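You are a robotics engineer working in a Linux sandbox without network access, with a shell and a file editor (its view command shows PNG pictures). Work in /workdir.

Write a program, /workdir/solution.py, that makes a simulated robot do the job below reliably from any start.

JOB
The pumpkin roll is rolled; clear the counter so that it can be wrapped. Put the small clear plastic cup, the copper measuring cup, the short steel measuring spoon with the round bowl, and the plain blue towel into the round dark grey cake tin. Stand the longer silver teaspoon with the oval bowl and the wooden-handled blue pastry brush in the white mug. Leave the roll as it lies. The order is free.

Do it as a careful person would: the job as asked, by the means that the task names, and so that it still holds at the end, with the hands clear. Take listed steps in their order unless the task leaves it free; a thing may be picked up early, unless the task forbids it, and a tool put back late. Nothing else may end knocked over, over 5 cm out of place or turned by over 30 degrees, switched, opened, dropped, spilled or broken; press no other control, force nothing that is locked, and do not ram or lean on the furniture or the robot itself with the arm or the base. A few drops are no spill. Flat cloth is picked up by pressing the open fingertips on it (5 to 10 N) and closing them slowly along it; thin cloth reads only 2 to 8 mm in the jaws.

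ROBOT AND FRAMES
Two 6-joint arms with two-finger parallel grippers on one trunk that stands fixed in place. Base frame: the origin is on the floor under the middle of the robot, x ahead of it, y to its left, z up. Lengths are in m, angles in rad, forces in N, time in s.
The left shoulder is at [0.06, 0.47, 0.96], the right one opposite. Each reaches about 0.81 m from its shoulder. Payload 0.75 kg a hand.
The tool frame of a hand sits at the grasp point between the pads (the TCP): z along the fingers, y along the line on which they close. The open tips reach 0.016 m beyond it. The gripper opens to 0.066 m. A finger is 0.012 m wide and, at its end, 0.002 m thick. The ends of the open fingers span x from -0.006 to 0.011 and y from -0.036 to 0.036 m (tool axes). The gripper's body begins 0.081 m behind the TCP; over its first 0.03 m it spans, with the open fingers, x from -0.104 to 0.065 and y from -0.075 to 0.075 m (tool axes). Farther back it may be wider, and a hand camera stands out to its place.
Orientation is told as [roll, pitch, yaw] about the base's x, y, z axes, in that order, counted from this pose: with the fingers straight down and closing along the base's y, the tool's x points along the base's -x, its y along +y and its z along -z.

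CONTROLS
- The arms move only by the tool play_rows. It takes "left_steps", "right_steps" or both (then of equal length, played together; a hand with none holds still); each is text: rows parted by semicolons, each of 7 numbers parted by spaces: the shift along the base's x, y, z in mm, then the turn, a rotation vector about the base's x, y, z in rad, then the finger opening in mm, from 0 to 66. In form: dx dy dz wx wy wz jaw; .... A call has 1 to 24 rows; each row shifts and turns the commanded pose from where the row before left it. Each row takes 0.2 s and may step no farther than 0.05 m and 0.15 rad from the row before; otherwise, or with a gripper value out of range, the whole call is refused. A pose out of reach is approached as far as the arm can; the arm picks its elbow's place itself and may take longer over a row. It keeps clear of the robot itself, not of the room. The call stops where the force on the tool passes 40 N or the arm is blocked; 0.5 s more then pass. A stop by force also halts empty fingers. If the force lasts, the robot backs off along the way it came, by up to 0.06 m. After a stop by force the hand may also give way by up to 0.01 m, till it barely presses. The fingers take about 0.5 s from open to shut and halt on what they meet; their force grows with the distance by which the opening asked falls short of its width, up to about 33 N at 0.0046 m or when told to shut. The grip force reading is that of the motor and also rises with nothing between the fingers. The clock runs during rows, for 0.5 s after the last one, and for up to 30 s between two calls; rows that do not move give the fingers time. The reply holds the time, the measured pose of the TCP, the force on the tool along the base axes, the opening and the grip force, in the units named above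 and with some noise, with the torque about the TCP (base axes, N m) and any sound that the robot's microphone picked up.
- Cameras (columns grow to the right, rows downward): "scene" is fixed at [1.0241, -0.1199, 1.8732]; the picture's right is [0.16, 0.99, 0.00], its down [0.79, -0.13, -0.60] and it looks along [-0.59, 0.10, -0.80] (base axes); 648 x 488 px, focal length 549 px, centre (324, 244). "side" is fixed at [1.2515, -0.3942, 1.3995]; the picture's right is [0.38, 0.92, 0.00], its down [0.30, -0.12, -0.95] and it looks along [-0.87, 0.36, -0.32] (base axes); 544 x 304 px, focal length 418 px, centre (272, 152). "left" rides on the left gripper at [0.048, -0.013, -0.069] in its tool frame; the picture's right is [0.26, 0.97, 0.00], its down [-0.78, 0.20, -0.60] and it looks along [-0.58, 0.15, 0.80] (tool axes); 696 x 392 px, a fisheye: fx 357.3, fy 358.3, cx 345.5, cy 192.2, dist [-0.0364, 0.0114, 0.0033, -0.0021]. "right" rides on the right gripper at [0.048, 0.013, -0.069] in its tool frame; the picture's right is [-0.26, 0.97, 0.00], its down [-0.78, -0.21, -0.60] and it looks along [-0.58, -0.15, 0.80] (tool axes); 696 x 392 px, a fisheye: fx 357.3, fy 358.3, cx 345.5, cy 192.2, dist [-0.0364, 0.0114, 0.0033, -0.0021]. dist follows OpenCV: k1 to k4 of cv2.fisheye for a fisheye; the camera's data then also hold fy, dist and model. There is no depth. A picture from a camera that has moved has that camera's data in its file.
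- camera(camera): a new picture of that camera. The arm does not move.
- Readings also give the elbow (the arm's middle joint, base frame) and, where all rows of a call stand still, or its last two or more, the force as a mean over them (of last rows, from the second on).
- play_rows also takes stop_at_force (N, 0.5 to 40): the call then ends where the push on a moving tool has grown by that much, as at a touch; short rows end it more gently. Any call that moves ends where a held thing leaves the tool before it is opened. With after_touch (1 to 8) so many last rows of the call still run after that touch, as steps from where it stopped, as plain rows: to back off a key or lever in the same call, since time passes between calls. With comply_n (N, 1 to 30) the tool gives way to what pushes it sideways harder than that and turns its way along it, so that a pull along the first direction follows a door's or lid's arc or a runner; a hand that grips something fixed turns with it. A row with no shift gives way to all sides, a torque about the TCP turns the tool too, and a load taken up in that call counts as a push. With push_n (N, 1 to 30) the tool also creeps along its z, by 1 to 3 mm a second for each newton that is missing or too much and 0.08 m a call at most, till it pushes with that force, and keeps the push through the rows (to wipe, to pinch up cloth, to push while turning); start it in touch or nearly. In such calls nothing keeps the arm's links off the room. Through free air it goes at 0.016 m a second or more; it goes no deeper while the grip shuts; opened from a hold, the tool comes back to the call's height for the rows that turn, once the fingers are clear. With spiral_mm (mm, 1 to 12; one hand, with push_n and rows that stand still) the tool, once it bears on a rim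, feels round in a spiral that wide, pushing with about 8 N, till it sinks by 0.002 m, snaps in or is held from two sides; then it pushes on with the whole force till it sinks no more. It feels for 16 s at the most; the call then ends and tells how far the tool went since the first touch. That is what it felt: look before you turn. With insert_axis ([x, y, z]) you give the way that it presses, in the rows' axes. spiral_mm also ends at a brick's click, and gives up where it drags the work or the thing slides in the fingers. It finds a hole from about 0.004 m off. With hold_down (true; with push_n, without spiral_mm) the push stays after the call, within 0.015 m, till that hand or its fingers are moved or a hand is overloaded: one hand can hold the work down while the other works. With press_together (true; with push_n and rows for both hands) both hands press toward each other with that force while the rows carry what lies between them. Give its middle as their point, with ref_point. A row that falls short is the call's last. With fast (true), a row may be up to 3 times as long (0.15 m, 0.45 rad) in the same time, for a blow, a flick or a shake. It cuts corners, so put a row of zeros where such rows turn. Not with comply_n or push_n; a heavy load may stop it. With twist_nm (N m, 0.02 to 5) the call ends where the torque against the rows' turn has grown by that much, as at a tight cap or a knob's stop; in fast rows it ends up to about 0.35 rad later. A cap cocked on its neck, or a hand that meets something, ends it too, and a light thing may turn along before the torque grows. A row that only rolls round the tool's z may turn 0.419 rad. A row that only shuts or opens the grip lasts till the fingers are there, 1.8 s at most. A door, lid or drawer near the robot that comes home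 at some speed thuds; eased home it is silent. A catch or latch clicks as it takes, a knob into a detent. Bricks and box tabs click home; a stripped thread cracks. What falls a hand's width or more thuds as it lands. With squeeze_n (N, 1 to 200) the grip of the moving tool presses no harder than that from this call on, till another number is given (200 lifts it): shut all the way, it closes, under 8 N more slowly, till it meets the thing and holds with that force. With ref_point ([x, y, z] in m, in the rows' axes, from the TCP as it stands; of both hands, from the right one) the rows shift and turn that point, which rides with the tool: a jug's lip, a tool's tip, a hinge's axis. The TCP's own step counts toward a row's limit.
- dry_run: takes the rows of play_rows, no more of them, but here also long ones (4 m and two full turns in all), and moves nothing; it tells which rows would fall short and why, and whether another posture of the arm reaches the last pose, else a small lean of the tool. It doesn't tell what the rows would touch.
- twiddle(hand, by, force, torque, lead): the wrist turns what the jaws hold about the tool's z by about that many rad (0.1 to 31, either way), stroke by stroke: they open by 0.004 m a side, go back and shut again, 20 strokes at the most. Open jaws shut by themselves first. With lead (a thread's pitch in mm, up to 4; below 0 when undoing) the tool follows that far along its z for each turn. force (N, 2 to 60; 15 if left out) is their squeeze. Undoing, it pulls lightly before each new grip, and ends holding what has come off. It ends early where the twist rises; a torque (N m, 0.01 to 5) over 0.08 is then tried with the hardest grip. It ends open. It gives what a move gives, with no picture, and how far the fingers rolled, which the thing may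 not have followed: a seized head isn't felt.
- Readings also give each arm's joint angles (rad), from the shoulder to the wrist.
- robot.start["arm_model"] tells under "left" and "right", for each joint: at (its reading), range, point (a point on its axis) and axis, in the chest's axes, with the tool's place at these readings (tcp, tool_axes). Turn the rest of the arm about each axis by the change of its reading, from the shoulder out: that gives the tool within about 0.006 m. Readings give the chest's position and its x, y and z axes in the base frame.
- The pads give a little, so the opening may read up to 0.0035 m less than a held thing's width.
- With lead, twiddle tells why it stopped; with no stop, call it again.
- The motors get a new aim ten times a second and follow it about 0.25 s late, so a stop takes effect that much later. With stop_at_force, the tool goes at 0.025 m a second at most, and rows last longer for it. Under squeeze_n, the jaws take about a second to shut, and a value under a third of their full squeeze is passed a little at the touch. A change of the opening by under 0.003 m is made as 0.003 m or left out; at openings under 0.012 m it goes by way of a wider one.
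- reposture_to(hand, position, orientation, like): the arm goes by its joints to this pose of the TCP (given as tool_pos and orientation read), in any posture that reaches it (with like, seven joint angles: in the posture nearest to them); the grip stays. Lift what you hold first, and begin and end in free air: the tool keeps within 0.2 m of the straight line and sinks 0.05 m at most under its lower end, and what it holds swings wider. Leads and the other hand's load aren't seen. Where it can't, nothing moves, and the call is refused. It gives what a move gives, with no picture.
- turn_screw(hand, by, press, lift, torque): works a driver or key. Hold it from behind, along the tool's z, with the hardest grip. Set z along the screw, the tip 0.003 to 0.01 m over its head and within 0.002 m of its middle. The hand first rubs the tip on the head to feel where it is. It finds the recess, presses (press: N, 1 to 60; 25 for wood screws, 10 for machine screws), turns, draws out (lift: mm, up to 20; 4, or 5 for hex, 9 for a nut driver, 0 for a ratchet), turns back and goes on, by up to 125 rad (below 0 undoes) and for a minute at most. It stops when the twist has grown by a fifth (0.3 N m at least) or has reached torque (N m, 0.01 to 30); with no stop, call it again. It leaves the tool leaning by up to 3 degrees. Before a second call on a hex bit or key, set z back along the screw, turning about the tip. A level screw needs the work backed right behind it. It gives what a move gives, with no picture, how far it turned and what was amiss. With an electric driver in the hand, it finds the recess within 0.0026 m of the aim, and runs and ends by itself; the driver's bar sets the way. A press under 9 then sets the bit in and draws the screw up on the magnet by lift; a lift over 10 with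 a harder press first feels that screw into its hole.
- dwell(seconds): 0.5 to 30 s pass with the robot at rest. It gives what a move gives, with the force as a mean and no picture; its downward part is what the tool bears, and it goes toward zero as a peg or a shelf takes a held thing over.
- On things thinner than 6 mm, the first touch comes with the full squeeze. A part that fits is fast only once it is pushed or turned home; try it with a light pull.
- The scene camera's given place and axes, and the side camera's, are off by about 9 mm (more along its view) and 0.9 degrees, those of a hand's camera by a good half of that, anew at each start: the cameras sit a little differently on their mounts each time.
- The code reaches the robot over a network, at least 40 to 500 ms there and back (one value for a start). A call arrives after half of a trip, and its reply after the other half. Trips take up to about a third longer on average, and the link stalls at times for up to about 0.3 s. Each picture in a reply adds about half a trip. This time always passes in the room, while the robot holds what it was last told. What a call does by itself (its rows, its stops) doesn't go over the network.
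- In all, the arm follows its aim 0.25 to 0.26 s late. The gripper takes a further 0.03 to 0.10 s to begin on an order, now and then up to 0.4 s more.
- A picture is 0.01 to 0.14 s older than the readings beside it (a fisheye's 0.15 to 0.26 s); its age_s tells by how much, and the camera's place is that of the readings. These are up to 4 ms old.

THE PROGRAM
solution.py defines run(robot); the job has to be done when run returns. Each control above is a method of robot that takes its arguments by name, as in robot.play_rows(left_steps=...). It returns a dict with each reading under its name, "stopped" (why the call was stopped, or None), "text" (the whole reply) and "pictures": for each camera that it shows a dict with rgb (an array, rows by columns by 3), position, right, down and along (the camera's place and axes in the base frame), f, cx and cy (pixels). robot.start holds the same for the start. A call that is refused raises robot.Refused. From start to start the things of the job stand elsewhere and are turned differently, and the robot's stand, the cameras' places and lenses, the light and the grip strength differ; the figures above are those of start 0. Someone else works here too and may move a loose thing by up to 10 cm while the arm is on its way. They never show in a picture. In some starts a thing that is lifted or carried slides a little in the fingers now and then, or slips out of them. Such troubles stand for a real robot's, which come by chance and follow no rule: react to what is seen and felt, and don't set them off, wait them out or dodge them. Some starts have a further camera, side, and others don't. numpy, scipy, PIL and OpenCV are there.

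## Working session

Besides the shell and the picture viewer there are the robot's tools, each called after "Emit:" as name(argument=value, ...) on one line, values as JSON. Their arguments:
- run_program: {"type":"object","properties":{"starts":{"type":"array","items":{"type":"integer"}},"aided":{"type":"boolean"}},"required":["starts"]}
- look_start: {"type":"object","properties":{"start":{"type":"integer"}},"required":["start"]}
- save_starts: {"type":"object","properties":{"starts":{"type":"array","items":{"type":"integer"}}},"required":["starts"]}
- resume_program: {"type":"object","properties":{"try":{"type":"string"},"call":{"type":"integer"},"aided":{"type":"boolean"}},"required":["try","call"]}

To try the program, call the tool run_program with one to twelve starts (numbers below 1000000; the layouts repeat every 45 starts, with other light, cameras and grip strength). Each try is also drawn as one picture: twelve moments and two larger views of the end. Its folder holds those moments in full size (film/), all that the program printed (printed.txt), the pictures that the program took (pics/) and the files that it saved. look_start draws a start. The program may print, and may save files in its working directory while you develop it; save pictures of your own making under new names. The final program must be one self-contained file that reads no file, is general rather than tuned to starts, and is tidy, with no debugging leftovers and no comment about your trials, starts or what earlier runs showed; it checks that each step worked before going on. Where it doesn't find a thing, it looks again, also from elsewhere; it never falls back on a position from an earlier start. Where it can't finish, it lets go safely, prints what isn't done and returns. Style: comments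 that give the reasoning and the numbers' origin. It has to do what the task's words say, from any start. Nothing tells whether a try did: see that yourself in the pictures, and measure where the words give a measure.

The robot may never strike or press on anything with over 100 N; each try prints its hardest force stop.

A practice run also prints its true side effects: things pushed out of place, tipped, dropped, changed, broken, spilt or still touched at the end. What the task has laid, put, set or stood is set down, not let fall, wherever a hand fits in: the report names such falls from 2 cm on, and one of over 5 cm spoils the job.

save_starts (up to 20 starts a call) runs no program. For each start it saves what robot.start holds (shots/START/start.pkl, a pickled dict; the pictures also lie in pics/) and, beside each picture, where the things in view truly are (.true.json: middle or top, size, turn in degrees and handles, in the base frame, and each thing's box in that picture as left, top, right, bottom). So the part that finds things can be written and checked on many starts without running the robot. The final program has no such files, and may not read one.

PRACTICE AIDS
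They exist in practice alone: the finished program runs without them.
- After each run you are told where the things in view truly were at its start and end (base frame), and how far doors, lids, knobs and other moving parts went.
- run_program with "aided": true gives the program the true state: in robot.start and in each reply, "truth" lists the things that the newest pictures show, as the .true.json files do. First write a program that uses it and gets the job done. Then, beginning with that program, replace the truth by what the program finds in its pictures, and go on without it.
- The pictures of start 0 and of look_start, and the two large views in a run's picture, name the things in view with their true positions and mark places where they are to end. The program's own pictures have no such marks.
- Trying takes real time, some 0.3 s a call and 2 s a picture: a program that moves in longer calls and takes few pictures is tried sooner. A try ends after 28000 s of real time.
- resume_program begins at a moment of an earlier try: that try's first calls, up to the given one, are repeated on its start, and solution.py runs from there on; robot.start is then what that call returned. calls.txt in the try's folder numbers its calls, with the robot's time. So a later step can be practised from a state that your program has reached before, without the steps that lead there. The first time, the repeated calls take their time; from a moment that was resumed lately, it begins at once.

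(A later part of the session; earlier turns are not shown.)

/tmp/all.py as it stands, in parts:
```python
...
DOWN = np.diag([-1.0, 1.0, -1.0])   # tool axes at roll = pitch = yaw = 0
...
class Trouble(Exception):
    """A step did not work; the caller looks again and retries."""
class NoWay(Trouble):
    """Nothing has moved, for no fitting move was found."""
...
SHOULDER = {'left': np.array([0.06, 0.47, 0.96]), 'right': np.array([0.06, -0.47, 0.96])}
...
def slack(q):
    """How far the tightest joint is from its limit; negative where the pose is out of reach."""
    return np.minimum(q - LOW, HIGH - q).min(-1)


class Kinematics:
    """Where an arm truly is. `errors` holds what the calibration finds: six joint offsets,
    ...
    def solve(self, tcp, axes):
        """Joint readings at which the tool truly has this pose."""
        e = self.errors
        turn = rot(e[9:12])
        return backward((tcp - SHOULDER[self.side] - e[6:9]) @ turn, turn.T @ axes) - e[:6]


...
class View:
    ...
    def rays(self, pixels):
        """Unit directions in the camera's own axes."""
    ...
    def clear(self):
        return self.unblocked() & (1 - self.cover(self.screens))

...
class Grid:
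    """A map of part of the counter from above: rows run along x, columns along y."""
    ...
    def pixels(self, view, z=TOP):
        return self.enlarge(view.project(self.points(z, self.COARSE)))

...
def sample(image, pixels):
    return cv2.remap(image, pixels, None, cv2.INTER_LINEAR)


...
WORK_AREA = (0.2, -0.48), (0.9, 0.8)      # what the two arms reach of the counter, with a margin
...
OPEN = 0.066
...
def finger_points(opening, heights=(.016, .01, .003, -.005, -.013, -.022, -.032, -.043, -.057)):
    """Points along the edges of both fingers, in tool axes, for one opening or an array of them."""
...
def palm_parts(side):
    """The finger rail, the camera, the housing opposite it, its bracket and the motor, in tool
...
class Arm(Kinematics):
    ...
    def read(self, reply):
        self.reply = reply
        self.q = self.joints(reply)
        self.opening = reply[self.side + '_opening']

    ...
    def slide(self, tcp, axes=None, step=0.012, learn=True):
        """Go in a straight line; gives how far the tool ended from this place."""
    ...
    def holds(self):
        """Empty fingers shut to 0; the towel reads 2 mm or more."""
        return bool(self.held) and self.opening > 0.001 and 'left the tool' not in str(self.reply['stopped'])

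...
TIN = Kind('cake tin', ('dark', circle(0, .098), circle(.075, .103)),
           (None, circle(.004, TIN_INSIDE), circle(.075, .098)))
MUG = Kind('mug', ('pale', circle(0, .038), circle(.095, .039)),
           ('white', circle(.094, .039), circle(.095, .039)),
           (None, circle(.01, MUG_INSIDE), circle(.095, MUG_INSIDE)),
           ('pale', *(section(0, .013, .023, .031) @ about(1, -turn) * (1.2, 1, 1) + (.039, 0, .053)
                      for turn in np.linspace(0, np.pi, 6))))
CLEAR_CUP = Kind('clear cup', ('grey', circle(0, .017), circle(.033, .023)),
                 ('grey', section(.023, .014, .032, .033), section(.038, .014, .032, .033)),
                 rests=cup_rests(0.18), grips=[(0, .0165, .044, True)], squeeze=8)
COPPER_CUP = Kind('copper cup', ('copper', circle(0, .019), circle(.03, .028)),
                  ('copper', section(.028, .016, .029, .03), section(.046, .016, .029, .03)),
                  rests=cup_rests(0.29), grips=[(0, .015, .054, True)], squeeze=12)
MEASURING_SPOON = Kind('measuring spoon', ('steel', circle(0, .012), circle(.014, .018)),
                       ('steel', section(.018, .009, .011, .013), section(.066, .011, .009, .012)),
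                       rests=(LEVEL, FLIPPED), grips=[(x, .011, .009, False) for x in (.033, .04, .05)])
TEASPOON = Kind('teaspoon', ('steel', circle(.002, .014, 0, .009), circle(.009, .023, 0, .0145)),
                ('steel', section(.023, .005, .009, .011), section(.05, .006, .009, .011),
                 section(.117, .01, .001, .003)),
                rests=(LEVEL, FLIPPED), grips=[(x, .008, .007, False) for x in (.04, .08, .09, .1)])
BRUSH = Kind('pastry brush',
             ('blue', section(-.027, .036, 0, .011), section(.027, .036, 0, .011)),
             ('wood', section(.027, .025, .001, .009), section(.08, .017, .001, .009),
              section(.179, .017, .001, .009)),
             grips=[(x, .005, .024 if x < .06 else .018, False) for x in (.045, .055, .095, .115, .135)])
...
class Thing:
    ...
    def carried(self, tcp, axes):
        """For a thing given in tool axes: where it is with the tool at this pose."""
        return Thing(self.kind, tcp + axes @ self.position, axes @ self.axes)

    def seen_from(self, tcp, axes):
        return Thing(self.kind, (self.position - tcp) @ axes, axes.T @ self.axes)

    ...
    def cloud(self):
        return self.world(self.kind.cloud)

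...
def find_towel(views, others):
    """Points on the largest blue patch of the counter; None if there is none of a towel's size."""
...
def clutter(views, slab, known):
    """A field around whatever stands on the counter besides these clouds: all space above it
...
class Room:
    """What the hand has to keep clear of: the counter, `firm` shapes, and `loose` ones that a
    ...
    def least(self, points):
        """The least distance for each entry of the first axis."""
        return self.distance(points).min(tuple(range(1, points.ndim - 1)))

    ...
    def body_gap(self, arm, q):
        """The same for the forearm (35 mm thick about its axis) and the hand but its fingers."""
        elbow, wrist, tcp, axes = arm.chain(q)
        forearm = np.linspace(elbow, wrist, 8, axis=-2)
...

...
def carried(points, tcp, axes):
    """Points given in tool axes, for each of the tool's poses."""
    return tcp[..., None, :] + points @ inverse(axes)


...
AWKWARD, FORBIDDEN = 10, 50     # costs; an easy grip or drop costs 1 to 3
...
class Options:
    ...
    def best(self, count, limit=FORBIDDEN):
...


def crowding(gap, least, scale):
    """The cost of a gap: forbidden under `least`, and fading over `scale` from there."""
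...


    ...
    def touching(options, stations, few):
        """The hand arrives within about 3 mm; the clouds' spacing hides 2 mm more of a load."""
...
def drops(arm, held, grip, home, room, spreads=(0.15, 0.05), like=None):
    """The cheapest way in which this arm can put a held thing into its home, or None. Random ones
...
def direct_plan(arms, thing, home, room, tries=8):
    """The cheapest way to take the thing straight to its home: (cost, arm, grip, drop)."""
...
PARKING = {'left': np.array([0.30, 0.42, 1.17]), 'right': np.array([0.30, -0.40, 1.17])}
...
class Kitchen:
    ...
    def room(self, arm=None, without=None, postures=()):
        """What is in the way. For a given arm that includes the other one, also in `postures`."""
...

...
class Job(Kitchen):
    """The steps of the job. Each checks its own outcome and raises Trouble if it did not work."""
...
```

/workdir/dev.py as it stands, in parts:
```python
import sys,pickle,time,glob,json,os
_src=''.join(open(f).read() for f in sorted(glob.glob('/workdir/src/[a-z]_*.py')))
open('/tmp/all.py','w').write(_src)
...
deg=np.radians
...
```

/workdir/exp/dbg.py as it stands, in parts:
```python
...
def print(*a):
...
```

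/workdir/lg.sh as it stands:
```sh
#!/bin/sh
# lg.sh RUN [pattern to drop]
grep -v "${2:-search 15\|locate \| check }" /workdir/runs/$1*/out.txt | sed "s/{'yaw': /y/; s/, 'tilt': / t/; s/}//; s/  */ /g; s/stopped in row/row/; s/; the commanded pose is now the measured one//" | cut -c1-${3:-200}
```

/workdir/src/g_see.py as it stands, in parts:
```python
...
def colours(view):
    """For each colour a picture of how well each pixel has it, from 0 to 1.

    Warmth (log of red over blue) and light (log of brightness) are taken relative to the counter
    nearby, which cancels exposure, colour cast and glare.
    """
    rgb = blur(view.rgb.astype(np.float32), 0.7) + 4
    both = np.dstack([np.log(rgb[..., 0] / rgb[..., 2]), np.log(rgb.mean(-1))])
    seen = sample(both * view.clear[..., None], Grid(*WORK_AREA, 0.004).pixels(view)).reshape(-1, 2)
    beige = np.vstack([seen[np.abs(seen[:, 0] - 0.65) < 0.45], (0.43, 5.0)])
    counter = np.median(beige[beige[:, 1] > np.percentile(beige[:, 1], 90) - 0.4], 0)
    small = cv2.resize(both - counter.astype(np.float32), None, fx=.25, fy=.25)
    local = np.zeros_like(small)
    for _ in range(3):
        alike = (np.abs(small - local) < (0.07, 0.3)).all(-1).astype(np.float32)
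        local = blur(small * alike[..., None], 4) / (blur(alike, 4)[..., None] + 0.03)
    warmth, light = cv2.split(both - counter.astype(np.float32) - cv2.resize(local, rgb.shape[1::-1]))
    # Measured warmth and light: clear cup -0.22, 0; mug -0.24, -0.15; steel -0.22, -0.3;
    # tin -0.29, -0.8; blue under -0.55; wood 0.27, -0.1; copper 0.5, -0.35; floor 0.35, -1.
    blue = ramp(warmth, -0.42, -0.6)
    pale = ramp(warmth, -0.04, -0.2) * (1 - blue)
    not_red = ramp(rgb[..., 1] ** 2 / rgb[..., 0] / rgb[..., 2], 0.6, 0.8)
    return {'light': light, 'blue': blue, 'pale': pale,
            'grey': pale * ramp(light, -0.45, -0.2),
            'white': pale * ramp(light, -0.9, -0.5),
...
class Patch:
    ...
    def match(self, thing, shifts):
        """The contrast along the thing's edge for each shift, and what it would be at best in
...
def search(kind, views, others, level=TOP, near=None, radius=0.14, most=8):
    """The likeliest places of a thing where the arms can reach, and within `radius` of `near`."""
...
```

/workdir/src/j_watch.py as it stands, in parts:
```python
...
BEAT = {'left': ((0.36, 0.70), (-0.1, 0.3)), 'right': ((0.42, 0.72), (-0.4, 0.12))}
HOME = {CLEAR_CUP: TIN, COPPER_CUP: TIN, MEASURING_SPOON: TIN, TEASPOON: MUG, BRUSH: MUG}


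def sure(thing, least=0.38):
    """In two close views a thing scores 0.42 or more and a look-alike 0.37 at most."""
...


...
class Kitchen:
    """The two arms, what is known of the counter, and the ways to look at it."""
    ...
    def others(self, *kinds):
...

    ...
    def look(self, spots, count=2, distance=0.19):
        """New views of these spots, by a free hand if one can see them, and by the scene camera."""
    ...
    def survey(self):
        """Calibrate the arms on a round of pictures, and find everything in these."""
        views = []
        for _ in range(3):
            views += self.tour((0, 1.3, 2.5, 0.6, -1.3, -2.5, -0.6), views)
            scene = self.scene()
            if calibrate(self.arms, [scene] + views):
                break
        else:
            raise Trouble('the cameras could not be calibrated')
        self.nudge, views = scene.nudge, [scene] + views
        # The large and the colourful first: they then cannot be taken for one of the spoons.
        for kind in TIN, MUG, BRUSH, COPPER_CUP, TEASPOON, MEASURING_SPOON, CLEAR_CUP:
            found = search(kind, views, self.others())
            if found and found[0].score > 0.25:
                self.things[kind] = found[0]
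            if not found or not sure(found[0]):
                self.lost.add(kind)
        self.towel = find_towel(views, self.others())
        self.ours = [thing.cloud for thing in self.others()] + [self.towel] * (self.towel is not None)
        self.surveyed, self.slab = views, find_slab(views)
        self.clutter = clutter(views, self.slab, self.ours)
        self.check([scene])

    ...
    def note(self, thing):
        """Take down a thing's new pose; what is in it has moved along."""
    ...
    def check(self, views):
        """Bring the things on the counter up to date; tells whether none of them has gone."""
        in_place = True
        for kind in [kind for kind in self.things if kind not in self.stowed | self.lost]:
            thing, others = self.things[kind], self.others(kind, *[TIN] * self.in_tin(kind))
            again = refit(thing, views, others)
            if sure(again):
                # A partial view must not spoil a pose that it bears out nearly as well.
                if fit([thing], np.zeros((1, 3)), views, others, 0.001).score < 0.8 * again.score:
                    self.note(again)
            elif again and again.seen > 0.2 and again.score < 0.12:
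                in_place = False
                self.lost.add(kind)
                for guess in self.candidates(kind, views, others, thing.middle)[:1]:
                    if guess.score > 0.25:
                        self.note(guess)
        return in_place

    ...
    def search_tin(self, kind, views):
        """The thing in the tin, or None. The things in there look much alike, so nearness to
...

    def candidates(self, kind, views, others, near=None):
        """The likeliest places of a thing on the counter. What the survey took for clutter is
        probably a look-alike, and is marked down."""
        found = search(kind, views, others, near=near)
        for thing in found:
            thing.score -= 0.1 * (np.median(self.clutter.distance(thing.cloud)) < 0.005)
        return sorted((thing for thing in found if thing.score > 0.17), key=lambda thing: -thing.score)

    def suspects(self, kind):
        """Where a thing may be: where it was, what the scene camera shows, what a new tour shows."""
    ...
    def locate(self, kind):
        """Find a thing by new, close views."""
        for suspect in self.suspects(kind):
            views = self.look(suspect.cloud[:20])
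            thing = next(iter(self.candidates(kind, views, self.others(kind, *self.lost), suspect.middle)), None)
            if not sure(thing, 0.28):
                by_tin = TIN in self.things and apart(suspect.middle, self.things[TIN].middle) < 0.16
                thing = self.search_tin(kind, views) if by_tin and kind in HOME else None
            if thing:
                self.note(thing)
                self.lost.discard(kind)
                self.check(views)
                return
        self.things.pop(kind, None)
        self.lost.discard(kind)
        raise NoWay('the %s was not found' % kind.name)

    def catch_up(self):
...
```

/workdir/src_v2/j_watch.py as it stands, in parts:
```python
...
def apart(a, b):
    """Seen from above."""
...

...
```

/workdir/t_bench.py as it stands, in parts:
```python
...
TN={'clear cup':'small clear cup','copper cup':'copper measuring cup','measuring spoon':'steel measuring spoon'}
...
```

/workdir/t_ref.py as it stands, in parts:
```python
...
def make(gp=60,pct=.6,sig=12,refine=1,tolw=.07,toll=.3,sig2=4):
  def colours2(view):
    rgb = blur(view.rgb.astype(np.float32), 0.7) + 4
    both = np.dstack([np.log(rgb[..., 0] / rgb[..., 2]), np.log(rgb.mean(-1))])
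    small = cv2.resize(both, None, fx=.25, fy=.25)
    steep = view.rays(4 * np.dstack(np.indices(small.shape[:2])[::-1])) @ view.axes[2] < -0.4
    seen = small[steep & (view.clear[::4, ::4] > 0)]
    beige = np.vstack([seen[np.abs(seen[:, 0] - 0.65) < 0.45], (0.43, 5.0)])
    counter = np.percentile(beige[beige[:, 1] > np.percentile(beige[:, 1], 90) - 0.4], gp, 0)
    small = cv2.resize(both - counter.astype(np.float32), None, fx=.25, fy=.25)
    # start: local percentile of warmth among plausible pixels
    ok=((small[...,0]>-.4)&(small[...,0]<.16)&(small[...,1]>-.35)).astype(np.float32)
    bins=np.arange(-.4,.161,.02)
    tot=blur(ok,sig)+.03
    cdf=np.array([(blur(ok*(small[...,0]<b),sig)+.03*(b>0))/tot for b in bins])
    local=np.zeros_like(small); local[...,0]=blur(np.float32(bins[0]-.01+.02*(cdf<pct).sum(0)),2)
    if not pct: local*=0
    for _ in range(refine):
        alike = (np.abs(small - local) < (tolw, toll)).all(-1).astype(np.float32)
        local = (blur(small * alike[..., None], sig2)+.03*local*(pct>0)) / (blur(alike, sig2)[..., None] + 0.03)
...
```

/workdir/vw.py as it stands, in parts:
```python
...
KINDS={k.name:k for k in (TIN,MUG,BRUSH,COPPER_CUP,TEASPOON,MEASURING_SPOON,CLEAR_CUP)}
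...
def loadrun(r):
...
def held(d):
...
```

```bash
cd /workdir && python - <<'EOF'
def sub(f,a,b):
    s=open(f).read(); assert s.count(a)==1,(f,a,s.count(a)); open(f,'w').write(s.replace(a,b))
sub('src/g_see.py',"""    seen = sample(both * view.clear[..., None], Grid(*WORK_AREA, 0.004).pixels(view)).reshape(-1, 2)
    beige = np.vstack([seen[np.abs(seen[:, 0] - 0.65) < 0.45], (0.43, 5.0)])
    counter = np.median(beige[beige[:, 1] > np.percentile(beige[:, 1], 90) - 0.4], 0)
    small = cv2.resize(both - counter.astype(np.float32), None, fx=.25, fy=.25)
    local = np.zeros_like(small)
""","""    small = cv2.resize(both, None, fx=.25, fy=.25)
    # Most of what is bright and beige below the camera is counter; glare only makes it paler.
    below = view.rays(4 * np.dstack(np.indices(small.shape[:2])[::-1])) @ view.axes[2] < -0.4
    beige = below & (view.clear[::4, ::4] > 0) & (np.abs(small[..., 0] - 0.65) < 0.45)
    beige = np.vstack([small[beige], (0.43, 5.0)])
    counter = np.float32(np.percentile(beige[beige[:, 1] > np.percentile(beige[:, 1], 90) - 0.4], 60, 0))
    small, local = small - counter, np.zeros_like(small)
""")
sub('src/g_see.py',"both - counter.astype(np.float32) - cv2.resize","both - counter - cv2.resize")
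sub('src/j_watch.py',"""            found = search(kind, views, self.others())
            if found and found[0].score > 0.25:
""","""            found = self.unrivalled(kind, views, self.others())
            if found and found[0].score > 0.25:
""")
sub('src/j_watch.py',"""    def candidates(self, kind, views, others, near=None):
        \"\"\"The likeliest places of a thing on the counter. What the survey took for clutter is
        probably a look-alike, and is marked down.\"\"\"
        found = search(kind, views, others, near=near)
""","""    def unrivalled(self, kind, views, others, near=None):
        \"\"\"The likeliest places of a thing on the counter, but for those that a similar thing
        fits better whose own place is not known.\"\"\"
        found = search(kind, views, others, near=near)
        placed = {kind, *self.stowed, *(thing.kind for thing in others)}
        placed |= {arm.held.kind for arm in self.arms if arm.held}
        for similar in SIMILAR - placed if kind in SIMILAR else ():
            for rival in search(similar, views, others, near=near)[:1]:
                found = [thing for thing in found
                         if thing.score > rival.score or apart(thing.middle, rival.middle) > 0.02]
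        return found

    def candidates(self, kind, views, others, near=None):
        \"\"\"The same, with what the survey took for clutter marked down as a likely look-alike.\"\"\"
        found = self.unrivalled(kind, views, others, near)
""")
sub('src/j_watch.py',"""MEASURING_SPOON: TIN, TEASPOON: MUG, BRUSH: MUG}
""","""MEASURING_SPOON: TIN, TEASPOON: MUG, BRUSH: MUG}
SIMILAR = {CLEAR_CUP, MEASURING_SPOON, TEASPOON}        # in colour and in the size of their bowls
""")
sub('src/j_watch.py',"""        \"\"\"Find a thing by new, close views.\"\"\"
        for suspect in self.suspects(kind):
            views = self.look(suspect.cloud[:20])
            thing = next(iter(self.candidates(kind, views, self.others(kind, *self.lost), suspect.middle)), None)
            if not sure(thing, 0.28):
                by_tin = TIN in self.things and apart(suspect.middle, self.things[TIN].middle) < 0.16
                thing = self.search_tin(kind, views) if by_tin and kind in HOME else None
            if thing:
                self.note(thing)
                self.lost.discard(kind)
                self.check(views)
                return
        self.things.pop(kind, None)
        self.lost.discard(kind)
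        raise NoWay('the %s was not found' % kind.name)
""","""        \"\"\"Find a thing by new, close views. A poor match counts only if nothing else turns up:
        a spoon that juts out over the counter's edge has no better one.\"\"\"
        thing, poor = None, []
        for suspect in self.suspects(kind):
            views = self.look(suspect.cloud[:20])
            found = self.candidates(kind, views, self.others(kind, *self.lost), suspect.middle)[:1]
            if found and sure(found[0], 0.28):
                thing = found[0]
            elif kind in HOME and TIN in self.things and apart(suspect.middle, self.things[TIN].middle) < 0.16:
                thing = self.search_tin(kind, views)
            if thing:
                break
            poor += [match for match in found if sure(match, 0.21)]
        thing = thing or max(poor, key=lambda match: match.score, default=None)
        self.lost.discard(kind)
        if thing is None:
            self.things.pop(kind, None)
            raise NoWay('the %s was not found' % kind.name)
        self.note(thing)
        self.check(views)
""")
sub('src/j_watch.py',"again.score < 0.12:","again.score < 0.11:")
EOF
cat > t_surv.py <<'EOF'
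from t_bench import *
import time
for r in sys.argv[1:]:
    D=loadrun(r); S=[d for d in D if d['tag']=='survey'][0]; V=views(S); T=S['truth']
    K=Kitchen.__new__(Kitchen); K.things={}; K.stowed=set(); K.arms=[]; t0=time.time(); o=r
    for kind in TIN, MUG, BRUSH, COPPER_CUP, TEASPOON, MEASURING_SPOON, CLEAR_CUP:
        f=K.unrivalled(kind,V,K.others()); K.things[kind]=f[0]; c=f[0].cloud
        o+=' | %s %.2f/%.2f %d'%(kind.name[:4],f[0].score,f[1].score if len(f)>1 else 0,1000*apart((c.min(0)+c.max(0))/2,np.array(T[TN.get(kind.name,kind.name)]['centre'])))
    print(o,'%.0fs'%(time.time()-t0),flush=True)
EOF
python t_surv.py 017_start2 017_start6 017_start7 017_start9 018_start10 018_start15 018_start19 018_start29
```

```text
017_start2 | cake 0.52/0.12 1 | mug 0.52/0.15 6 | past 0.57/0.20 3 | copp 0.51/0.23 1 | teas 0.41/0.19 2 | meas 0.59/0.29 1 | clea 0.57/0.16 8 30s
017_start6 | cake 0.55/0.12 3 | mug 0.40/0.14 13 | past 0.48/0.20 5 | copp 0.49/0.24 8 | teas 0.51/0.28 8 | meas 0.63/0.27 7 | clea 0.60/0.26 5 32s
017_start7 | cake 0.46/0.11 2 | mug 0.45/0.10 3 | past 0.50/0.14 3 | copp 0.60/0.19 6 | teas 0.57/0.30 3 | meas 0.60/0.30 3 | clea 0.50/0.24 4 30s
017_start9 | cake 0.42/0.13 5 | mug 0.47/0.09 4 | past 0.52/0.18 2 | copp 0.61/0.22 1 | teas 0.47/0.29 0 | meas 0.54/0.27 1 | clea 0.56/0.26 1 29s
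018_start10 | cake 0.50/0.10 2 | mug 0.46/0.22 7 | past 0.49/0.18 2 | copp 0.47/0.15 4 | teas 0.45/0.21 0 | meas 0.62/0.24 3 | clea 0.47/0.18 0 34s
018_start15 | cake 0.48/0.12 5 | mug 0.53/0.09 6 | past 0.37/0.18 0 | copp 0.55/0.22 1 | teas 0.33/0.31 1 | meas 0.59/0.30 2 | clea 0.50/0.40 5 28s
018_start19 | cake 0.49/0.09 1 | mug 0.53/0.13 11 | past 0.47/0.24 2 | copp 0.54/0.25 6 | teas 0.43/0.28 4 | meas 0.55/0.27 4 | clea 0.46/0.26 3 29s
018_start29 | cake 0.36/0.10 3 | mug 0.47/0.10 3 | past 0.44/0.19 3 | copp 0.46/0.16 1 | teas 0.50/0.26 0 | meas 0.59/0.25 0 | clea 0.55/0.24 2 31s
```

```bash
cd /workdir && ./lg.sh 018_start10 'search 15\|locate \| check ' 190 | sed -n 1,200p | awk '/=== stow measuring/{p=1} p' | head -70
```

```text
[126 265s] === stow measuring spoon
[133 275s] search 3 measuring spoon [547. 109. 917.] yaw 87 rest 0 sc 0.59 seen 2.17 ['0.26'] TRUE@133 [550. 134. 917.] y90.0 t0 0s
[133 275s] direct 8.1 ('left', 'tilt 23 cost 5.0 open 28', 'x 0.033', 'drop', 'tilt 12 cost 3.0 open 20') 1s
[141 291s] reach miss [1. 1. 1.8] turn [-0.2 -0.2 -0.2] F [-3.3 3.7 7.8]
[142 292s] shut opening 7.4 grip 29.2
[143 294s] lifted opening 7.4
[143 294s] drop tilt 13 cost 2.9 open 20 [525. 269.7 941.7] lean 80 end 1
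[147 302s] reach miss [ 0.7 -0.3 -0.3] turn [-0.1 -0.1 -0.1] F [0.1 0.9 5.8]
[147 302s] let go at opening 7.4
[154 313s] search 2 measuring spoon [539. 236.5 921. ] yaw 257 rest 1 sc 0.17 seen 0.83 ['0.14'] TRUE@154 [530. 265. 921.] y110.0 t0 0s
[154 313s] PRINT the measuring spoon is not seen in the cake tin
[154 313s] === stow measuring spoon
[156 317s] search 1 measuring spoon [ 631.5 -313.5 917. ] yaw 162 rest 1 sc 0.17 seen 0.39 ['0.15', '0.12'] TRUE@156 [530. 265. 921.] y110.0 t0 1s
[163 326s] search 3 measuring spoon [440.2 341.6 917. ] yaw 75 rest 1 sc 0.20 seen 0.54 ['0.19', '0.13'] TRUE@163 [530. 265. 921.] y110.0 t0 1s
[163 326s] search 3 measuring spoon [535.5 243. 921. ] yaw 108 rest 0 sc 0.24 seen 2.10 ['0.15', '0.11'] TRUE@163 [530. 265. 921.] y110.0 t0 1s
[163 326s] === stow teaspoon
[170 340s] search 3 teaspoon [460.5 64. 914.5] yaw 98 rest 0 sc 0.54 seen 2.03 ['0.28', '0.02'] TRUE@170 [456. 112. 917.] y-81.0 t0 1s
[170 340s] direct inf None 0s
[172 346s] relay 5.2 ('left', 'tilt 6 cost 0.9 open 27', 'teaspoon [434.4 175.4 914.5] yaw -92 rest 0') 3s
[179 361s] reach miss [-0.8 0.5 0.1] turn [0.4 0.4 0. ] F [ 3.4 -2.2 12.8]
[180 362s] shut opening 3.6 grip 29.1
[181 364s] lifted opening 0.1
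[186 375s] reach miss [-0.4 -0.8 -0.3] turn [-0.2 0.2 -0.1] F [ 3. -2.4 5.1]
[186 375s] PRINT the teaspoon has slipped out
[186 375s] let go at opening 0.1
[187 376s] === stow teaspoon
[189 380s] search 1 teaspoon [446.5 172.5 915.5] yaw 260 rest 1 sc 0.25 seen 0.40 ['0.16', '0.13'] TRUE@189 [445. 125. 917.] y74.0 t13 1s
[196 392s] search 3 teaspoon [454.5 169.7 914.5] yaw 255 rest 0 sc 0.56 seen 2.15 ['0.27', '0.14'] TRUE@196 [445. 125. 917.] y74.0 t13 2s
[196 392s] direct 3.0 ('right', 'tilt 36 cost 1.6 open 27', 'x 0.090', 'drop', 'tilt 68 cost 1.4 open 23') 0s
[204 410s] reach miss [ 1.3 -0.1 2.1] turn [ 0.2 -0.3 0.1] F [ -9.9 -14.6 2.2]
[205 411s] shut opening 7.0 grip 29.3
[206 414s] STOPPED row 7 (right hand): the held thing left the tool time: 413.8 left_tool_pos: [0.2991, 0.4192, 1.1713] left_orientation: [-0.043, 0.005, -0.009] left_force: [-0.4, -1.4, 0.3
[206 414s] PRINT the right arm stopped: row 7 (right hand): the held thing left the tool
[206 414s] let go at opening 0.0
[207 415s] === stow teaspoon
[210 421s] search 1 teaspoon [454.5 148.5 914.5] yaw 253 rest 0 sc 0.30 seen 0.40 ['0.16', '0.14'] TRUE@210 [444. 103. 917.] y71.0 t13 1s
[217 433s] search 3 teaspoon [456. 148.5 914.5] yaw 252 rest 0 sc 0.52 seen 2.15 ['0.27', '0.09'] TRUE@217 [444. 103. 917.] y71.0 t13 2s
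[217 433s] direct 3.5 ('right', 'tilt 34 cost 1.5 open 27', 'x 0.080', 'drop', 'tilt 64 cost 2.0 open 23') 0s
[226 454s] reach miss [-0.5 0.2 3.4] turn [ 0.5 -0.4 -0.1] F [2.6 0.8 6.2]
[227 455s] shut opening 6.4 grip 29.2
[228 458s] lifted opening 6.4
[228 458s] drop tilt 66 cost 2.0 open 23 [ 634.2 -124.3 1024.6] lean 11 end 1
[234 472s] drop tilt 67 cost 2.0 open 23 [ 633.2 -125.3 1023.9] lean 12 end 1
[238 476s] in hand teaspoon [ 648.5 -124.8 1046. ] sc 0.39 seen 0.97 shift [-1.9 0. -2.8] turn [-0. -0.9 0. ] TRUE@238 [ 643. -124. 1091.] y20.0 t102 0s
[240 481s] reach miss [-0.3 2.1 0.4] turn [ 0.2 -0.2 0.3] F [2. 3. 6.2]
[240 481s] let go at opening 6.4
[246 487s] standing teaspoon [ 651.6 -119.2 940.9] sc 0.22 seen 0.79 az 197 foot -6 [ 634.6 -124.1 979.7] TRUE@246 [ 639. -124. 981.] y18.0 t117 1s
[246 487s] === stow pastry brush
[255 504s] search 3 pastry brush [403. 9.5 915.5] yaw 0 rest 0 sc 0.53 seen 2.12 [] TRUE@255 [480. 10. 916.] y180.0 t0 1s
[255 504s] direct 5.2 ('right', 'tilt 42 cost 1.4 open 44', 'x 0.055', 'drop', 'tilt 69 cost 3.9 open 40') 1s
[264 524s] reach miss [ 0.7 -0.2 4.6] turn [ 0.3 -0.3 0.1] F [1.9 5.2 5.9]
[265 526s] shut opening 20.5 grip 28.7
[266 528s] lifted opening 19.8
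[266 528s] drop tilt 66 cost 3.7 open 40 [ 618.1 -137.6 1034.7] lean 24 end -1
[268 534s] drop tilt 67 cost 3.7 open 40 [ 616.6 -136.5 1034.1] lean 24 end -1
[270 537s] in hand pastry brush [ 586.5 -163.5 1199.8] sc 0.42 seen 0.32 shift [ 5. -0. -3.] turn [0. 0. 0.] TRUE@270 [ 618. -150. 1129.] y-156.0 t109 0s
[272 542s] reach miss [ 0. -0.1 -1.8] turn [-0.2 0.1 -0.2] F [-2.5 -1.1 4.2]
[272 542s] let go at opening 19.8
[276 546s] standing pastry brush [ 591.4 -155. 1065.6] sc 0.18 seen 0.33 az 206 foot -30 [ 620.6 -140.7 1019.7] TRUE@276 [ 636. -135. 1004.] y-158.0 t124 1s
[276 546s] === audit
[279 555s] search 1 teaspoon [ 859.5 -307. 914.5] yaw 262 rest 0 sc 0.16 seen 0.34 ['0.13', '0.13'] TRUE@279 [ 640. -122. 979.] y8.0 t120 1s
[279 555s] search 1 measuring spoon [ 861.5 -312.5 917. ] yaw 258 rest 1 sc 0.19 seen 0.41 ['0.17', '0.16'] TRUE@279 [530. 265. 921.] y110.0 t0 1s
[279 555s] search 1 copper cup [180.5 587. 932.5] yaw 275 rest 3 sc 0.20 seen 0.11 ['0.12', '0.12'] TRUE@279 [566. 351. 929.] y-162.0 t180 2s
[279 555s] search 1 clear cup [ 883. -257.5 929.6] yaw 326 rest 4 sc 0.25 seen 0.32 ['0.21', '0.20'] TRUE@279 [594. 268. 940.] y101.0 t79 1s
[279 555s] search 1 pastry brush [491. 460.5 915.5] yaw 268 rest 0 sc 0.17 seen 0.19 ['0.16', '0.10'] TRUE@279 [ 636. -135. 1004.] y-158.0 t124 1s
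[279 555s] === towel
[284 569s] take the towel left tilt 0 cost 0.5 open 66 [568.3 509.4 936. ]
[289 576s] towel lies True
[295 592s] lower the towel into the tin left tilt 16 cost 1.0 open 35 [555.3 300. 967.7]
[300 607s] reach miss [0.4 1.3 3.3] turn [ 0.1 -0.4 -0.2] F [1.2 0. 4.8]
```

```bash
cd /workdir && ./lg.sh 018_start19 'search 15\|locate \| check ' 170 | awk '/=== stow measuring/{p=1} p' | head -75
```

```text
[201 450s] === stow measuring spoon
[208 460s] search 3 measuring spoon [445.5 -40. 917. ] yaw 89 rest 0 sc 0.57 seen 2.09 ['0.24', '0.17'] TRUE@208 [450. -16. 917.] y90.0 t0 1s
[208 460s] direct inf None 1s
[210 466s] relay 7.3 ('right', 'tilt 35 cost 1.3 open 28', 'measuring spoon [431.6 -80.2 917. ] yaw 109 rest 0') 5s
[217 482s] reach miss [-0.1 0.5 3.5] turn [ 0.5 0.2 -0.1] F [10.9 6.5 13. ]
[218 483s] shut opening 9.4 grip 25.7
[219 485s] lifted opening 9.4
[223 491s] reach miss [0.1 1.5 1.1] turn [-0.1 0.1 -0.1] F [4.4 3. 6.1]
[223 491s] let go at opening 9.4
[225 494s] === stow measuring spoon
[232 504s] search 3 measuring spoon [432.6 -79.2 917. ] yaw 108 rest 0 sc 0.57 seen 2.14 ['0.24', '0.07'] TRUE@232 [430. -57. 917.] y110.0 t0 1s
[232 504s] direct 5.3 ('left', 'tilt 28 cost 2.2 open 28', 'x 0.033', 'drop', 'tilt 14 cost 3.1 open 20') 1s
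[241 525s] reach miss [-0.2 0.2 1.5] turn [ 0.2 0.1 -0.2] F [ 3.2 -7. 9.4]
[242 526s] shut opening 7.6 grip 25.9
[243 528s] lifted opening 7.4
[243 528s] drop tilt 15 cost 3.0 open 20 [415.7 123.7 943.2] lean 77 end 1
[247 536s] reach miss [-0.4 -0.6 1.6] turn [-0.3 -0.1 -0.1] F [ 2.8 -1.5 6.9]
[247 536s] let go at opening 7.4
[254 547s] search 2 measuring spoon [486. 120.5 921. ] yaw 274 rest 1 sc 0.22 seen 0.25 ['0.19', '0.15'] TRUE@254 [419. 124. 921.] y94.0 t0 0s
[254 547s] PRINT the measuring spoon is not seen in the cake tin
[254 547s] let go at opening 29.4
[255 549s] === stow measuring spoon
[257 552s] search 1 measuring spoon [ 783.5 -116.5 917. ] yaw 255 rest 1 sc 0.18 seen 0.43 ['0.18', '0.17'] TRUE@257 [419. 124. 921.] y94.0 t0 1s
[264 562s] search 3 measuring spoon [313.3 171.8 917. ] yaw 320 rest 1 sc 0.07 seen 0.20 [] TRUE@264 [419. 124. 921.] y94.0 t0 0s
[264 562s] search 3 measuring spoon [503. 128. 921.] yaw 263 rest 1 sc 0.23 seen 0.51 ['0.20', '0.19'] TRUE@264 [419. 124. 921.] y94.0 t0 1s
[264 562s] === stow teaspoon
[271 574s] search 3 teaspoon [303. -74. 914.5] yaw 46 rest 0 sc 0.50 seen 2.14 ['0.26', '0.00'] TRUE@271 [340. -39. 917.] y-134.0 t0 1s
[271 574s] direct 3.6 ('right', 'tilt 15 cost 0.9 open 27', 'x 0.080', 'drop', 'tilt 75 cost 2.7 open 23') 1s
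[279 592s] reach miss [1.1 0.2 3. ] turn [ 0.3 -0.2 -0.3] F [ 4.9 8.5 15. ]
[280 593s] shut opening 7.1 grip 25.9
[281 596s] lifted opening 7.1
[281 596s] drop tilt 75 cost 2.1 open 23 [ 538.3 -234.3 1026.4] lean 29 end 1
[283 601s] drop tilt 74 cost 2.2 open 23 [ 537.7 -234. 1025.9] lean 30 end 1
[285 603s] in hand teaspoon [ 539.8 -229.4 1039.1] sc 0.35 seen 0.16 shift [ 7. -0. 4.8] turn [ 0. -2.6 0. ] TRUE@285 [ 555. -214. 1090.] y-123.0 t59 0s
[285 603s] drop tilt 72 cost 1.1 open 23 [ 538.6 -233.3 1033.2] lean 29 end 1
[287 606s] in hand teaspoon [ 540.5 -232.6 1051.7] sc 0.30 seen 0.18 shift [-3. -0. -0.] turn [0. 0. 0.] TRUE@287 [ 557. -218. 1100.] y-125.0 t58 0s
[289 610s] reach miss [ 1.3 -0.8 -0.7] turn [-0.1 0.1 -0.2] F [2.4 2.3 5.4]
[289 610s] let go at opening 7.1
[293 616s] standing teaspoon [ 522.9 -259.5 939.6] sc 0.22 seen 0.36 az 54 foot -20 [ 535.1 -241.1 976. ] TRUE@293 [ 538. -241. 975.] y-124.0 t58 0s
[293 616s] === stow pastry brush
[301 631s] search 3 pastry brush [ 435. -149. 915.5] yaw 359 rest 0 sc 0.49 seen 2.14 [] TRUE@301 [ 513. -149. 916.] y179.0 t0 1s
[301 631s] direct 6.4 ('right', 'tilt 38 cost 1.1 open 44', 'x 0.055', 'drop', 'tilt 41 cost 5.4 open 40') 2s
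[308 647s] reach miss [-0.1 2.4 2.2] turn [ 0.3 -0.1 -0. ] F [ 1.4 3.4 11.8]
[309 648s] shut opening 20.8 grip 26.3
[310 650s] lifted opening 20.8
[310 650s] PRINT no way into the mug with this grip
[311 652s] PRINT no way into the mug with this grip
[317 660s] reach miss [0.5 0.2 1.1] turn [ 0.2 -0.1 -0.1] F [2.4 4.8 5.2]
[317 660s] let go at opening 20.8
[319 663s] PRINT no way into the mug with this grip
[319 663s] let go at opening 43.8
[320 664s] === audit
[322 668s] search 1 measuring spoon [ 784. -117.5 917. ] yaw 255 rest 1 sc 0.18 seen 0.43 ['0.18', '0.17'] TRUE@322 [419. 124. 921.] y94.0 t0 1s
[322 668s] search 1 copper cup [578. 536.5 932.5] yaw 165 rest 3 sc 0.18 seen 0.23 ['0.17', '0.16'] TRUE@322 [476. 188. 929.] y-165.0 t180 1s
[322 668s] search 1 clear cup [797. -38. 929.7] yaw 171 rest 7 sc 0.24 seen 0.40 ['0.23', '0.22'] TRUE@322 [485. 116. 940.] y97.0 t79 1s
[329 682s] search 3 clear cup [795.5 -16. 929.7] yaw 198 rest 5 sc 0.31 seen 0.80 ['0.22', '0.22'] TRUE@329 [485. 116. 940.] y97.0 t79 1s
[329 682s] search 1 teaspoon [799. -13.5 915.5] yaw 348 rest 1 sc 0.18 seen 0.39 ['0.16', '0.16'] TRUE@329 [ 538. -241. 975.] y-124.0 t58 1s
[329 682s] === stow pastry brush
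[338 703s] search 3 pastry brush [ 435.5 -148.5 915.5] yaw 357 rest 0 sc 0.48 seen 2.12 [] TRUE@338 [ 513. -151. 916.] y179.0 t0 1s
[338 703s] direct 6.5 ('right', 'tilt 32 cost 1.0 open 44', 'x 0.055', 'drop', 'tilt 45 cost 5.5 open 40') 2s
[345 718s] reach miss [0.2 0.4 1.9] turn [ 0.1 -0.1 -0. ] F [2.3 3.3 9.5]
[346 719s] shut opening 20.6 grip 26.2
[347 721s] lifted opening 20.6
[347 721s] drop tilt 52 cost 6.8 open 40 [ 504.3 -276.8 1046.3] lean 22 end -1
[348 724s] STOPPED row 7 (right hand): the held thing left the tool time: 724.3 left_tool_pos: [0.2996, 0.4212, 1.17] left_orientation: [0.002, -0.012, -0.094] left_force
[348 724s] SOUND thud
[348 724s] PRINT the right arm stopped: row 7 (right hand): the held thing left the tool
[348 724s] let go at opening 0.0
[349 726s] === stow pastry brush
[352 732s] search 1 pastry brush [ 434.5 -111.5 915.5] yaw 343 rest 0 sc 0.30 seen 0.39 ['0.12', '0.12'] TRUE@352 [ 507. -133. 916.] y165.0 t0 1s
[360 745s] search 3 pastry brush [ 431. -114. 915.5] yaw 345 rest 0 sc 0.50 seen 2.04 [] TRUE@360 [ 507. -133. 916.] y165.0 t0 1s
[360 745s] direct 6.7 ('right', 'tilt 20 cost 0.8 open 44', 'x 0.055', 'drop', 'tilt 58 cost 5.9 open 40') 3s
[368 764s] reach miss [0.4 1. 1.9] turn [ 0.1 -0.6 0.2] F [ 9.6 11.8 14. ]
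[369 765s] shut opening 21.2 grip 26.4
[370 767s] lifted opening 21.2
```

```bash
cd /workdir && cat > rp.py <<'EOF'
# replay helpers: a Kitchen at a logged moment
from vw import *
class FakeArm(Arm):
    def __init__(s,side,e):
        Kinematics.__init__(s,side); s.errors=e; s.palm=np.vstack(palm_parts(side)); s.opening=OPEN; s.held=None; s.q=s.solve(PARKING[side],DOWN)
def kitchen(run,n):
    D=loadrun(run); S=[d for d in D if d['tag']=='survey'][0]; d=[d for d in D if d['n']<=n][-1]
    K=Job.__new__(Job); K.arms=[FakeArm(s,e) for s,e in zip(SHOULDER,S['errors'])]
    K.surveyed=views(S); K.slab=S['slab']; T=[thing(t) for t in S['things'].values()]
    K.ours=[t.cloud for t in T]+[find_towel(K.surveyed,T)]; K.clutter=clutter(K.surveyed,K.slab,K.ours)
    K.things={KINDS[k]:thing(t) for k,t in d['things'].items()}; K.stowed={KINDS[k] for k in d['stowed'] if k in KINDS}; K.lost=set()
    return K,D,d
def gaps(arm,w,room,load):
    pose=arm.pose(w.q[None]); f=finger_points(np.array([w.opening]))[:,None]
    return 'slack %.3f fingers %.1f load %.1f loose %.1f body %s'%(slack(w.q).min(),1000*room.least(carried(f,*pose))[0],1000*Room(room.firm).least(carried(load,*pose))[0],1000*Room(room.loose).least(carried(load,*pose))[0],np.round(1000*room.body_gap(arm,w.q),1))
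EOF
cat > t_rp1.py <<'EOF'
from rp import *
K,D,d=kitchen('018_start19',301); th=K.things[BRUSH]; mug=K.things[MUG]; room=K.room(without=BRUSH); print(mug.middle,mug.yaw)
for i in range(5):
    c,arm,g,w=direct_plan(K.arms,th,mug,room); held=th.seen_from(g.tcp,g.axes)
    print('%.1f'%c,arm.side,'tilt %d/%d'%tuple(np.degrees(np.arccos(-np.array([g.axes[2,2],w.axes[2,2]])))),'%.1f'%w.cost,gaps(arm,w,room,held.cloud))
    K.things.pop(BRUSH); r2=K.room(arm); K.things[BRUSH]=th
    for m in (0,0,0),(0,.0024,.0022),(0,0,.004):
        h=th.seen_from(g.tcp+m,g.axes); w2=drops(arm,h,g,mug,r2,like=w); print('    ',m,w2 and None if w2 is None else ('%.1f'%w2.cost,gaps(arm,w2,r2,h.cloud))) if False else print('    ',m,'None' if w2 is None else ('%.1f'%w2.cost,gaps(arm,w2,r2,h.cloud)))
EOF
python t_rp1.py; python vw.py 018_start19 cake 0.13 254 264
```

```text
[ 0.527 -0.249  0.958] 5.146359205030509
6.8 right tilt 33/55 5.7 slack 0.662 fingers 22.1 load 5.2 loose 8.7 body [35. 35. 35. 35. 35.]
     (0, 0, 0) ('6.3', 'slack 0.470 fingers 20.7 load 4.3 loose 8.0 body [35. 35. 35. 35. 35.]')
     (0, 0.0024, 0.0022) ('6.3', 'slack 0.418 fingers 21.8 load 4.7 loose 8.1 body [35. 35. 35. 35. 35.]')
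     (0, 0, 0.004) ('6.2', 'slack 0.448 fingers 21.7 load 4.7 loose 8.0 body [35. 35. 35. 35. 35.]')
6.8 right tilt 30/46 5.7 slack 0.709 fingers 25.5 load 8.0 loose 6.7 body [35. 35. 35. 35. 35.]
     (0, 0, 0) None
     (0, 0.0024, 0.0022) ('6.4', 'slack 0.569 fingers 23.1 load 4.2 loose 7.3 body [35. 35. 35. 35. 35.]')
     (0, 0, 0.004) None
6.7 right tilt 37/47 5.6 slack 0.665 fingers 22.1 load 5.7 loose 7.8 body [35. 35. 35. 35. 35.]
     (0, 0, 0) ('6.3', 'slack 0.368 fingers 20.2 load 4.4 loose 7.8 body [35. 35. 35. 35. 35.]')
     (0, 0.0024, 0.0022) ('6.3', 'slack 0.336 fingers 20.1 load 4.4 loose 7.1 body [35. 35. 35. 35. 35.]')
     (0, 0, 0.004) ('6.1', 'slack 0.423 fingers 21.4 load 4.8 loose 7.9 body [35. 35. 35. 35. 35.]')
6.8 right tilt 33/58 5.8 slack 0.537 fingers 23.5 load 6.3 loose 8.9 body [35. 35. 35. 35. 35.]
     (0, 0, 0) ('6.1', 'slack 0.430 fingers 21.2 load 4.7 loose 8.2 body [35. 35. 35. 35. 35.]')
     (0, 0.0024, 0.0022) ('6.1', 'slack 0.547 fingers 22.0 load 5.2 loose 7.5 body [35. 35. 35. 35. 35.]')
     (0, 0, 0.004) ('6.3', 'slack 0.561 fingers 22.0 load 4.4 loose 8.5 body [35. 35. 35. 35. 35.]')
6.8 right tilt 29/51 5.7 slack 0.522 fingers 22.7 load 5.1 loose 8.5 body [35. 35. 35. 35. 35.]
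     (0, 0, 0) None
     (0, 0.0024, 0.0022) None
     (0, 0, 0.004) None
```

View /tmp/m.png

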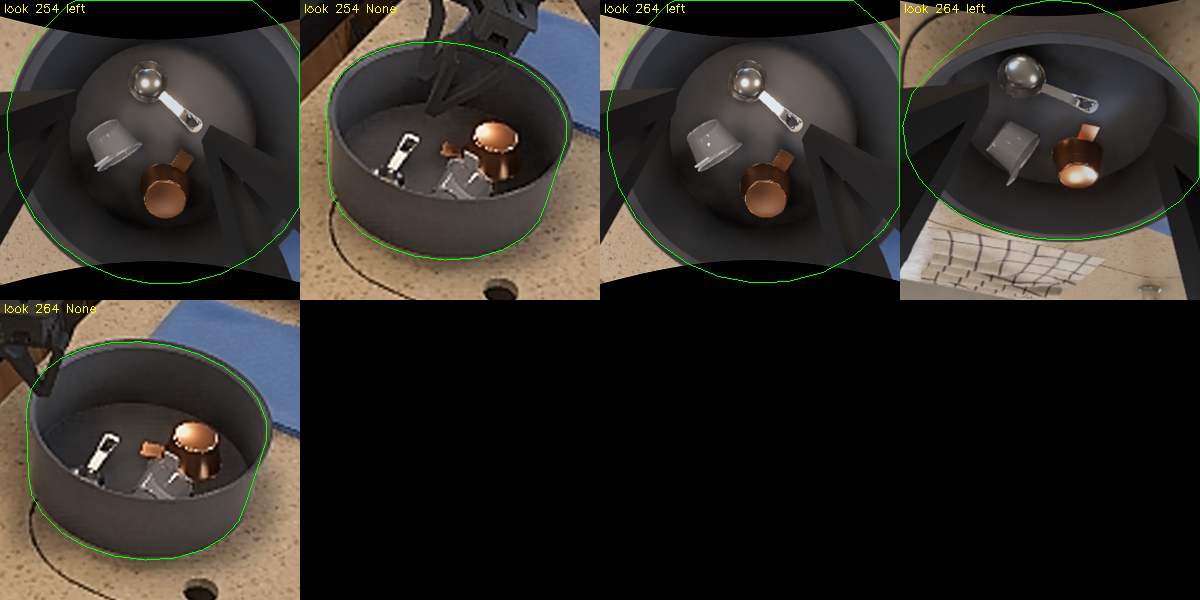

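```bash
cd /workdir && cat > ed.py <<'EOF'
def sub(f,a,b):
    f='/workdir/src/'+f+'.py' if '/' not in f else f
    s=open(f).read(); assert s.count(a)==1,(f,a,s.count(a)); open(f,'w').write(s.replace(a,b))
EOF
python - <<'EOF'
from ed import sub
sub('i_plan',"""    options = options[np.argsort(options.cost + touching(options, [0, 2, 3], True))[:count]]
    options.cost += touching(options, range(5), False)
    options.cost += crowding(room.body_gap(arm, options.q[:, 2:]).min(1), 0.004, 0.002)
    return options.best(count, np.inf)
""","""    rough = options.cost + touching(options, [0, 2, 3], True)
    for chosen in np.split(np.argsort(rough), range(count, len(rough), count)):
        batch = options[chosen]
        batch.cost += touching(batch, range(5), False)
        batch.cost += crowding(room.body_gap(arm, batch.q[:, 2:]).min(1), 0.004, 0.002)
        if (batch.cost < FORBIDDEN).any() or (rough[chosen] > FORBIDDEN).any():
            break
    return batch.best(count, np.inf)
""")
sub('k_job',"""        arm.slide(way.tcp + way.back, way.axes)

    def open_hand""","""        arm.slide(way.tcp + way.back, way.axes)
        if not arm.holds():
            raise Trouble('the %s has slipped out' % kind.name)

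    def open_hand""")
EOF
python t_rp1.py | cut -c1-80; cat t_tin.py
```

```text
[ 0.527 -0.249  0.958] 5.146359205030509
6.8 right tilt 33/55 5.7 slack 0.662 fingers 22.1 load 5.2 loose 8.7 body [35. 3
     (0, 0, 0) ('6.3', 'slack 0.470 fingers 20.7 load 4.3 loose 8.0 body [35. 35
     (0, 0.0024, 0.0022) ('6.3', 'slack 0.418 fingers 21.8 load 4.7 loose 8.1 bo
     (0, 0, 0.004) ('6.2', 'slack 0.448 fingers 21.7 load 4.7 loose 8.0 body [35
6.8 right tilt 30/46 5.7 slack 0.709 fingers 25.5 load 8.0 loose 6.7 body [35. 3
     (0, 0, 0) ('6.2', 'slack 0.612 fingers 21.6 load 4.4 loose 7.1 body [35. 35
     (0, 0.0024, 0.0022) ('6.4', 'slack 0.569 fingers 23.1 load 4.2 loose 7.3 bo
     (0, 0, 0.004) ('6.3', 'slack 0.590 fingers 23.3 load 4.1 loose 7.8 body [35
6.7 right tilt 37/47 5.6 slack 0.665 fingers 22.1 load 5.7 loose 7.8 body [35. 3
     (0, 0, 0) ('6.3', 'slack 0.368 fingers 20.2 load 4.4 loose 7.8 body [35. 35
     (0, 0.0024, 0.0022) ('6.3', 'slack 0.336 fingers 20.1 load 4.4 loose 7.1 bo
     (0, 0, 0.004) ('6.1', 'slack 0.423 fingers 21.4 load 4.8 loose 7.9 body [35
6.8 right tilt 33/58 5.8 slack 0.537 fingers 23.5 load 6.3 loose 8.9 body [35. 3
     (0, 0, 0) ('6.1', 'slack 0.430 fingers 21.2 load 4.7 loose 8.2 body [35. 35
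     (0, 0.0024, 0.0022) ('6.1', 'slack 0.547 fingers 22.0 load 5.2 loose 7.5 bo
     (0, 0, 0.004) ('6.3', 'slack 0.561 fingers 22.0 load 4.4 loose 8.5 body [35
6.8 right tilt 29/51 5.7 slack 0.522 fingers 22.7 load 5.1 loose 8.5 body [35. 3
     (0, 0, 0) ('6.9', 'slack 0.382 fingers 21.3 load 4.1 loose 7.2 body [35. 35
     (0, 0.0024, 0.0022) ('7.0', 'slack 0.335 fingers 21.8 load 4.1 loose 6.9 bo
     (0, 0, 0.004) ('6.8', 'slack 0.372 fingers 22.3 load 4.4 loose 6.8 body [35
from vw import *
N={'clear cup':'small clear cup','copper cup':'copper measuring cup','measuring spoon':'steel measuring spoon'}
for r in sys.argv[1:]:
    for d in loadrun(r):
        if d['tag']!='look': continue
        T={k:thing(t) for k,t in d['things'].items()}; tin=T['cake tin']; vs=views(d)
        if apart(vs[0].position,tin.middle)>.2 or 'towel' in d['stowed']: continue
        for k in N:
            if k in d['stowed'] or N[k] not in d['truth']: continue
            c=np.array(d['truth'][N[k]]['centre']); inside=apart(c,tin.middle)<.095
            if not inside and not os.environ.get('ALL'): continue
            f=search(KINDS[k],[against_tin(v,tin) for v in vs],[t for n,t in T.items() if n not in(k,'cake tin')],TIN_FLOOR,tin.middle,TIN_INSIDE,4)
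            print(r,d['n'],k,'in' if inside else 'OUT',['%.2f/%.1f d%d'%(t.score,t.seen,1000*apart(t.cloud.mean(0),c)) for t in f if apart(t.cloud, tin.middle).max() < TIN_INSIDE + 0.015])
```

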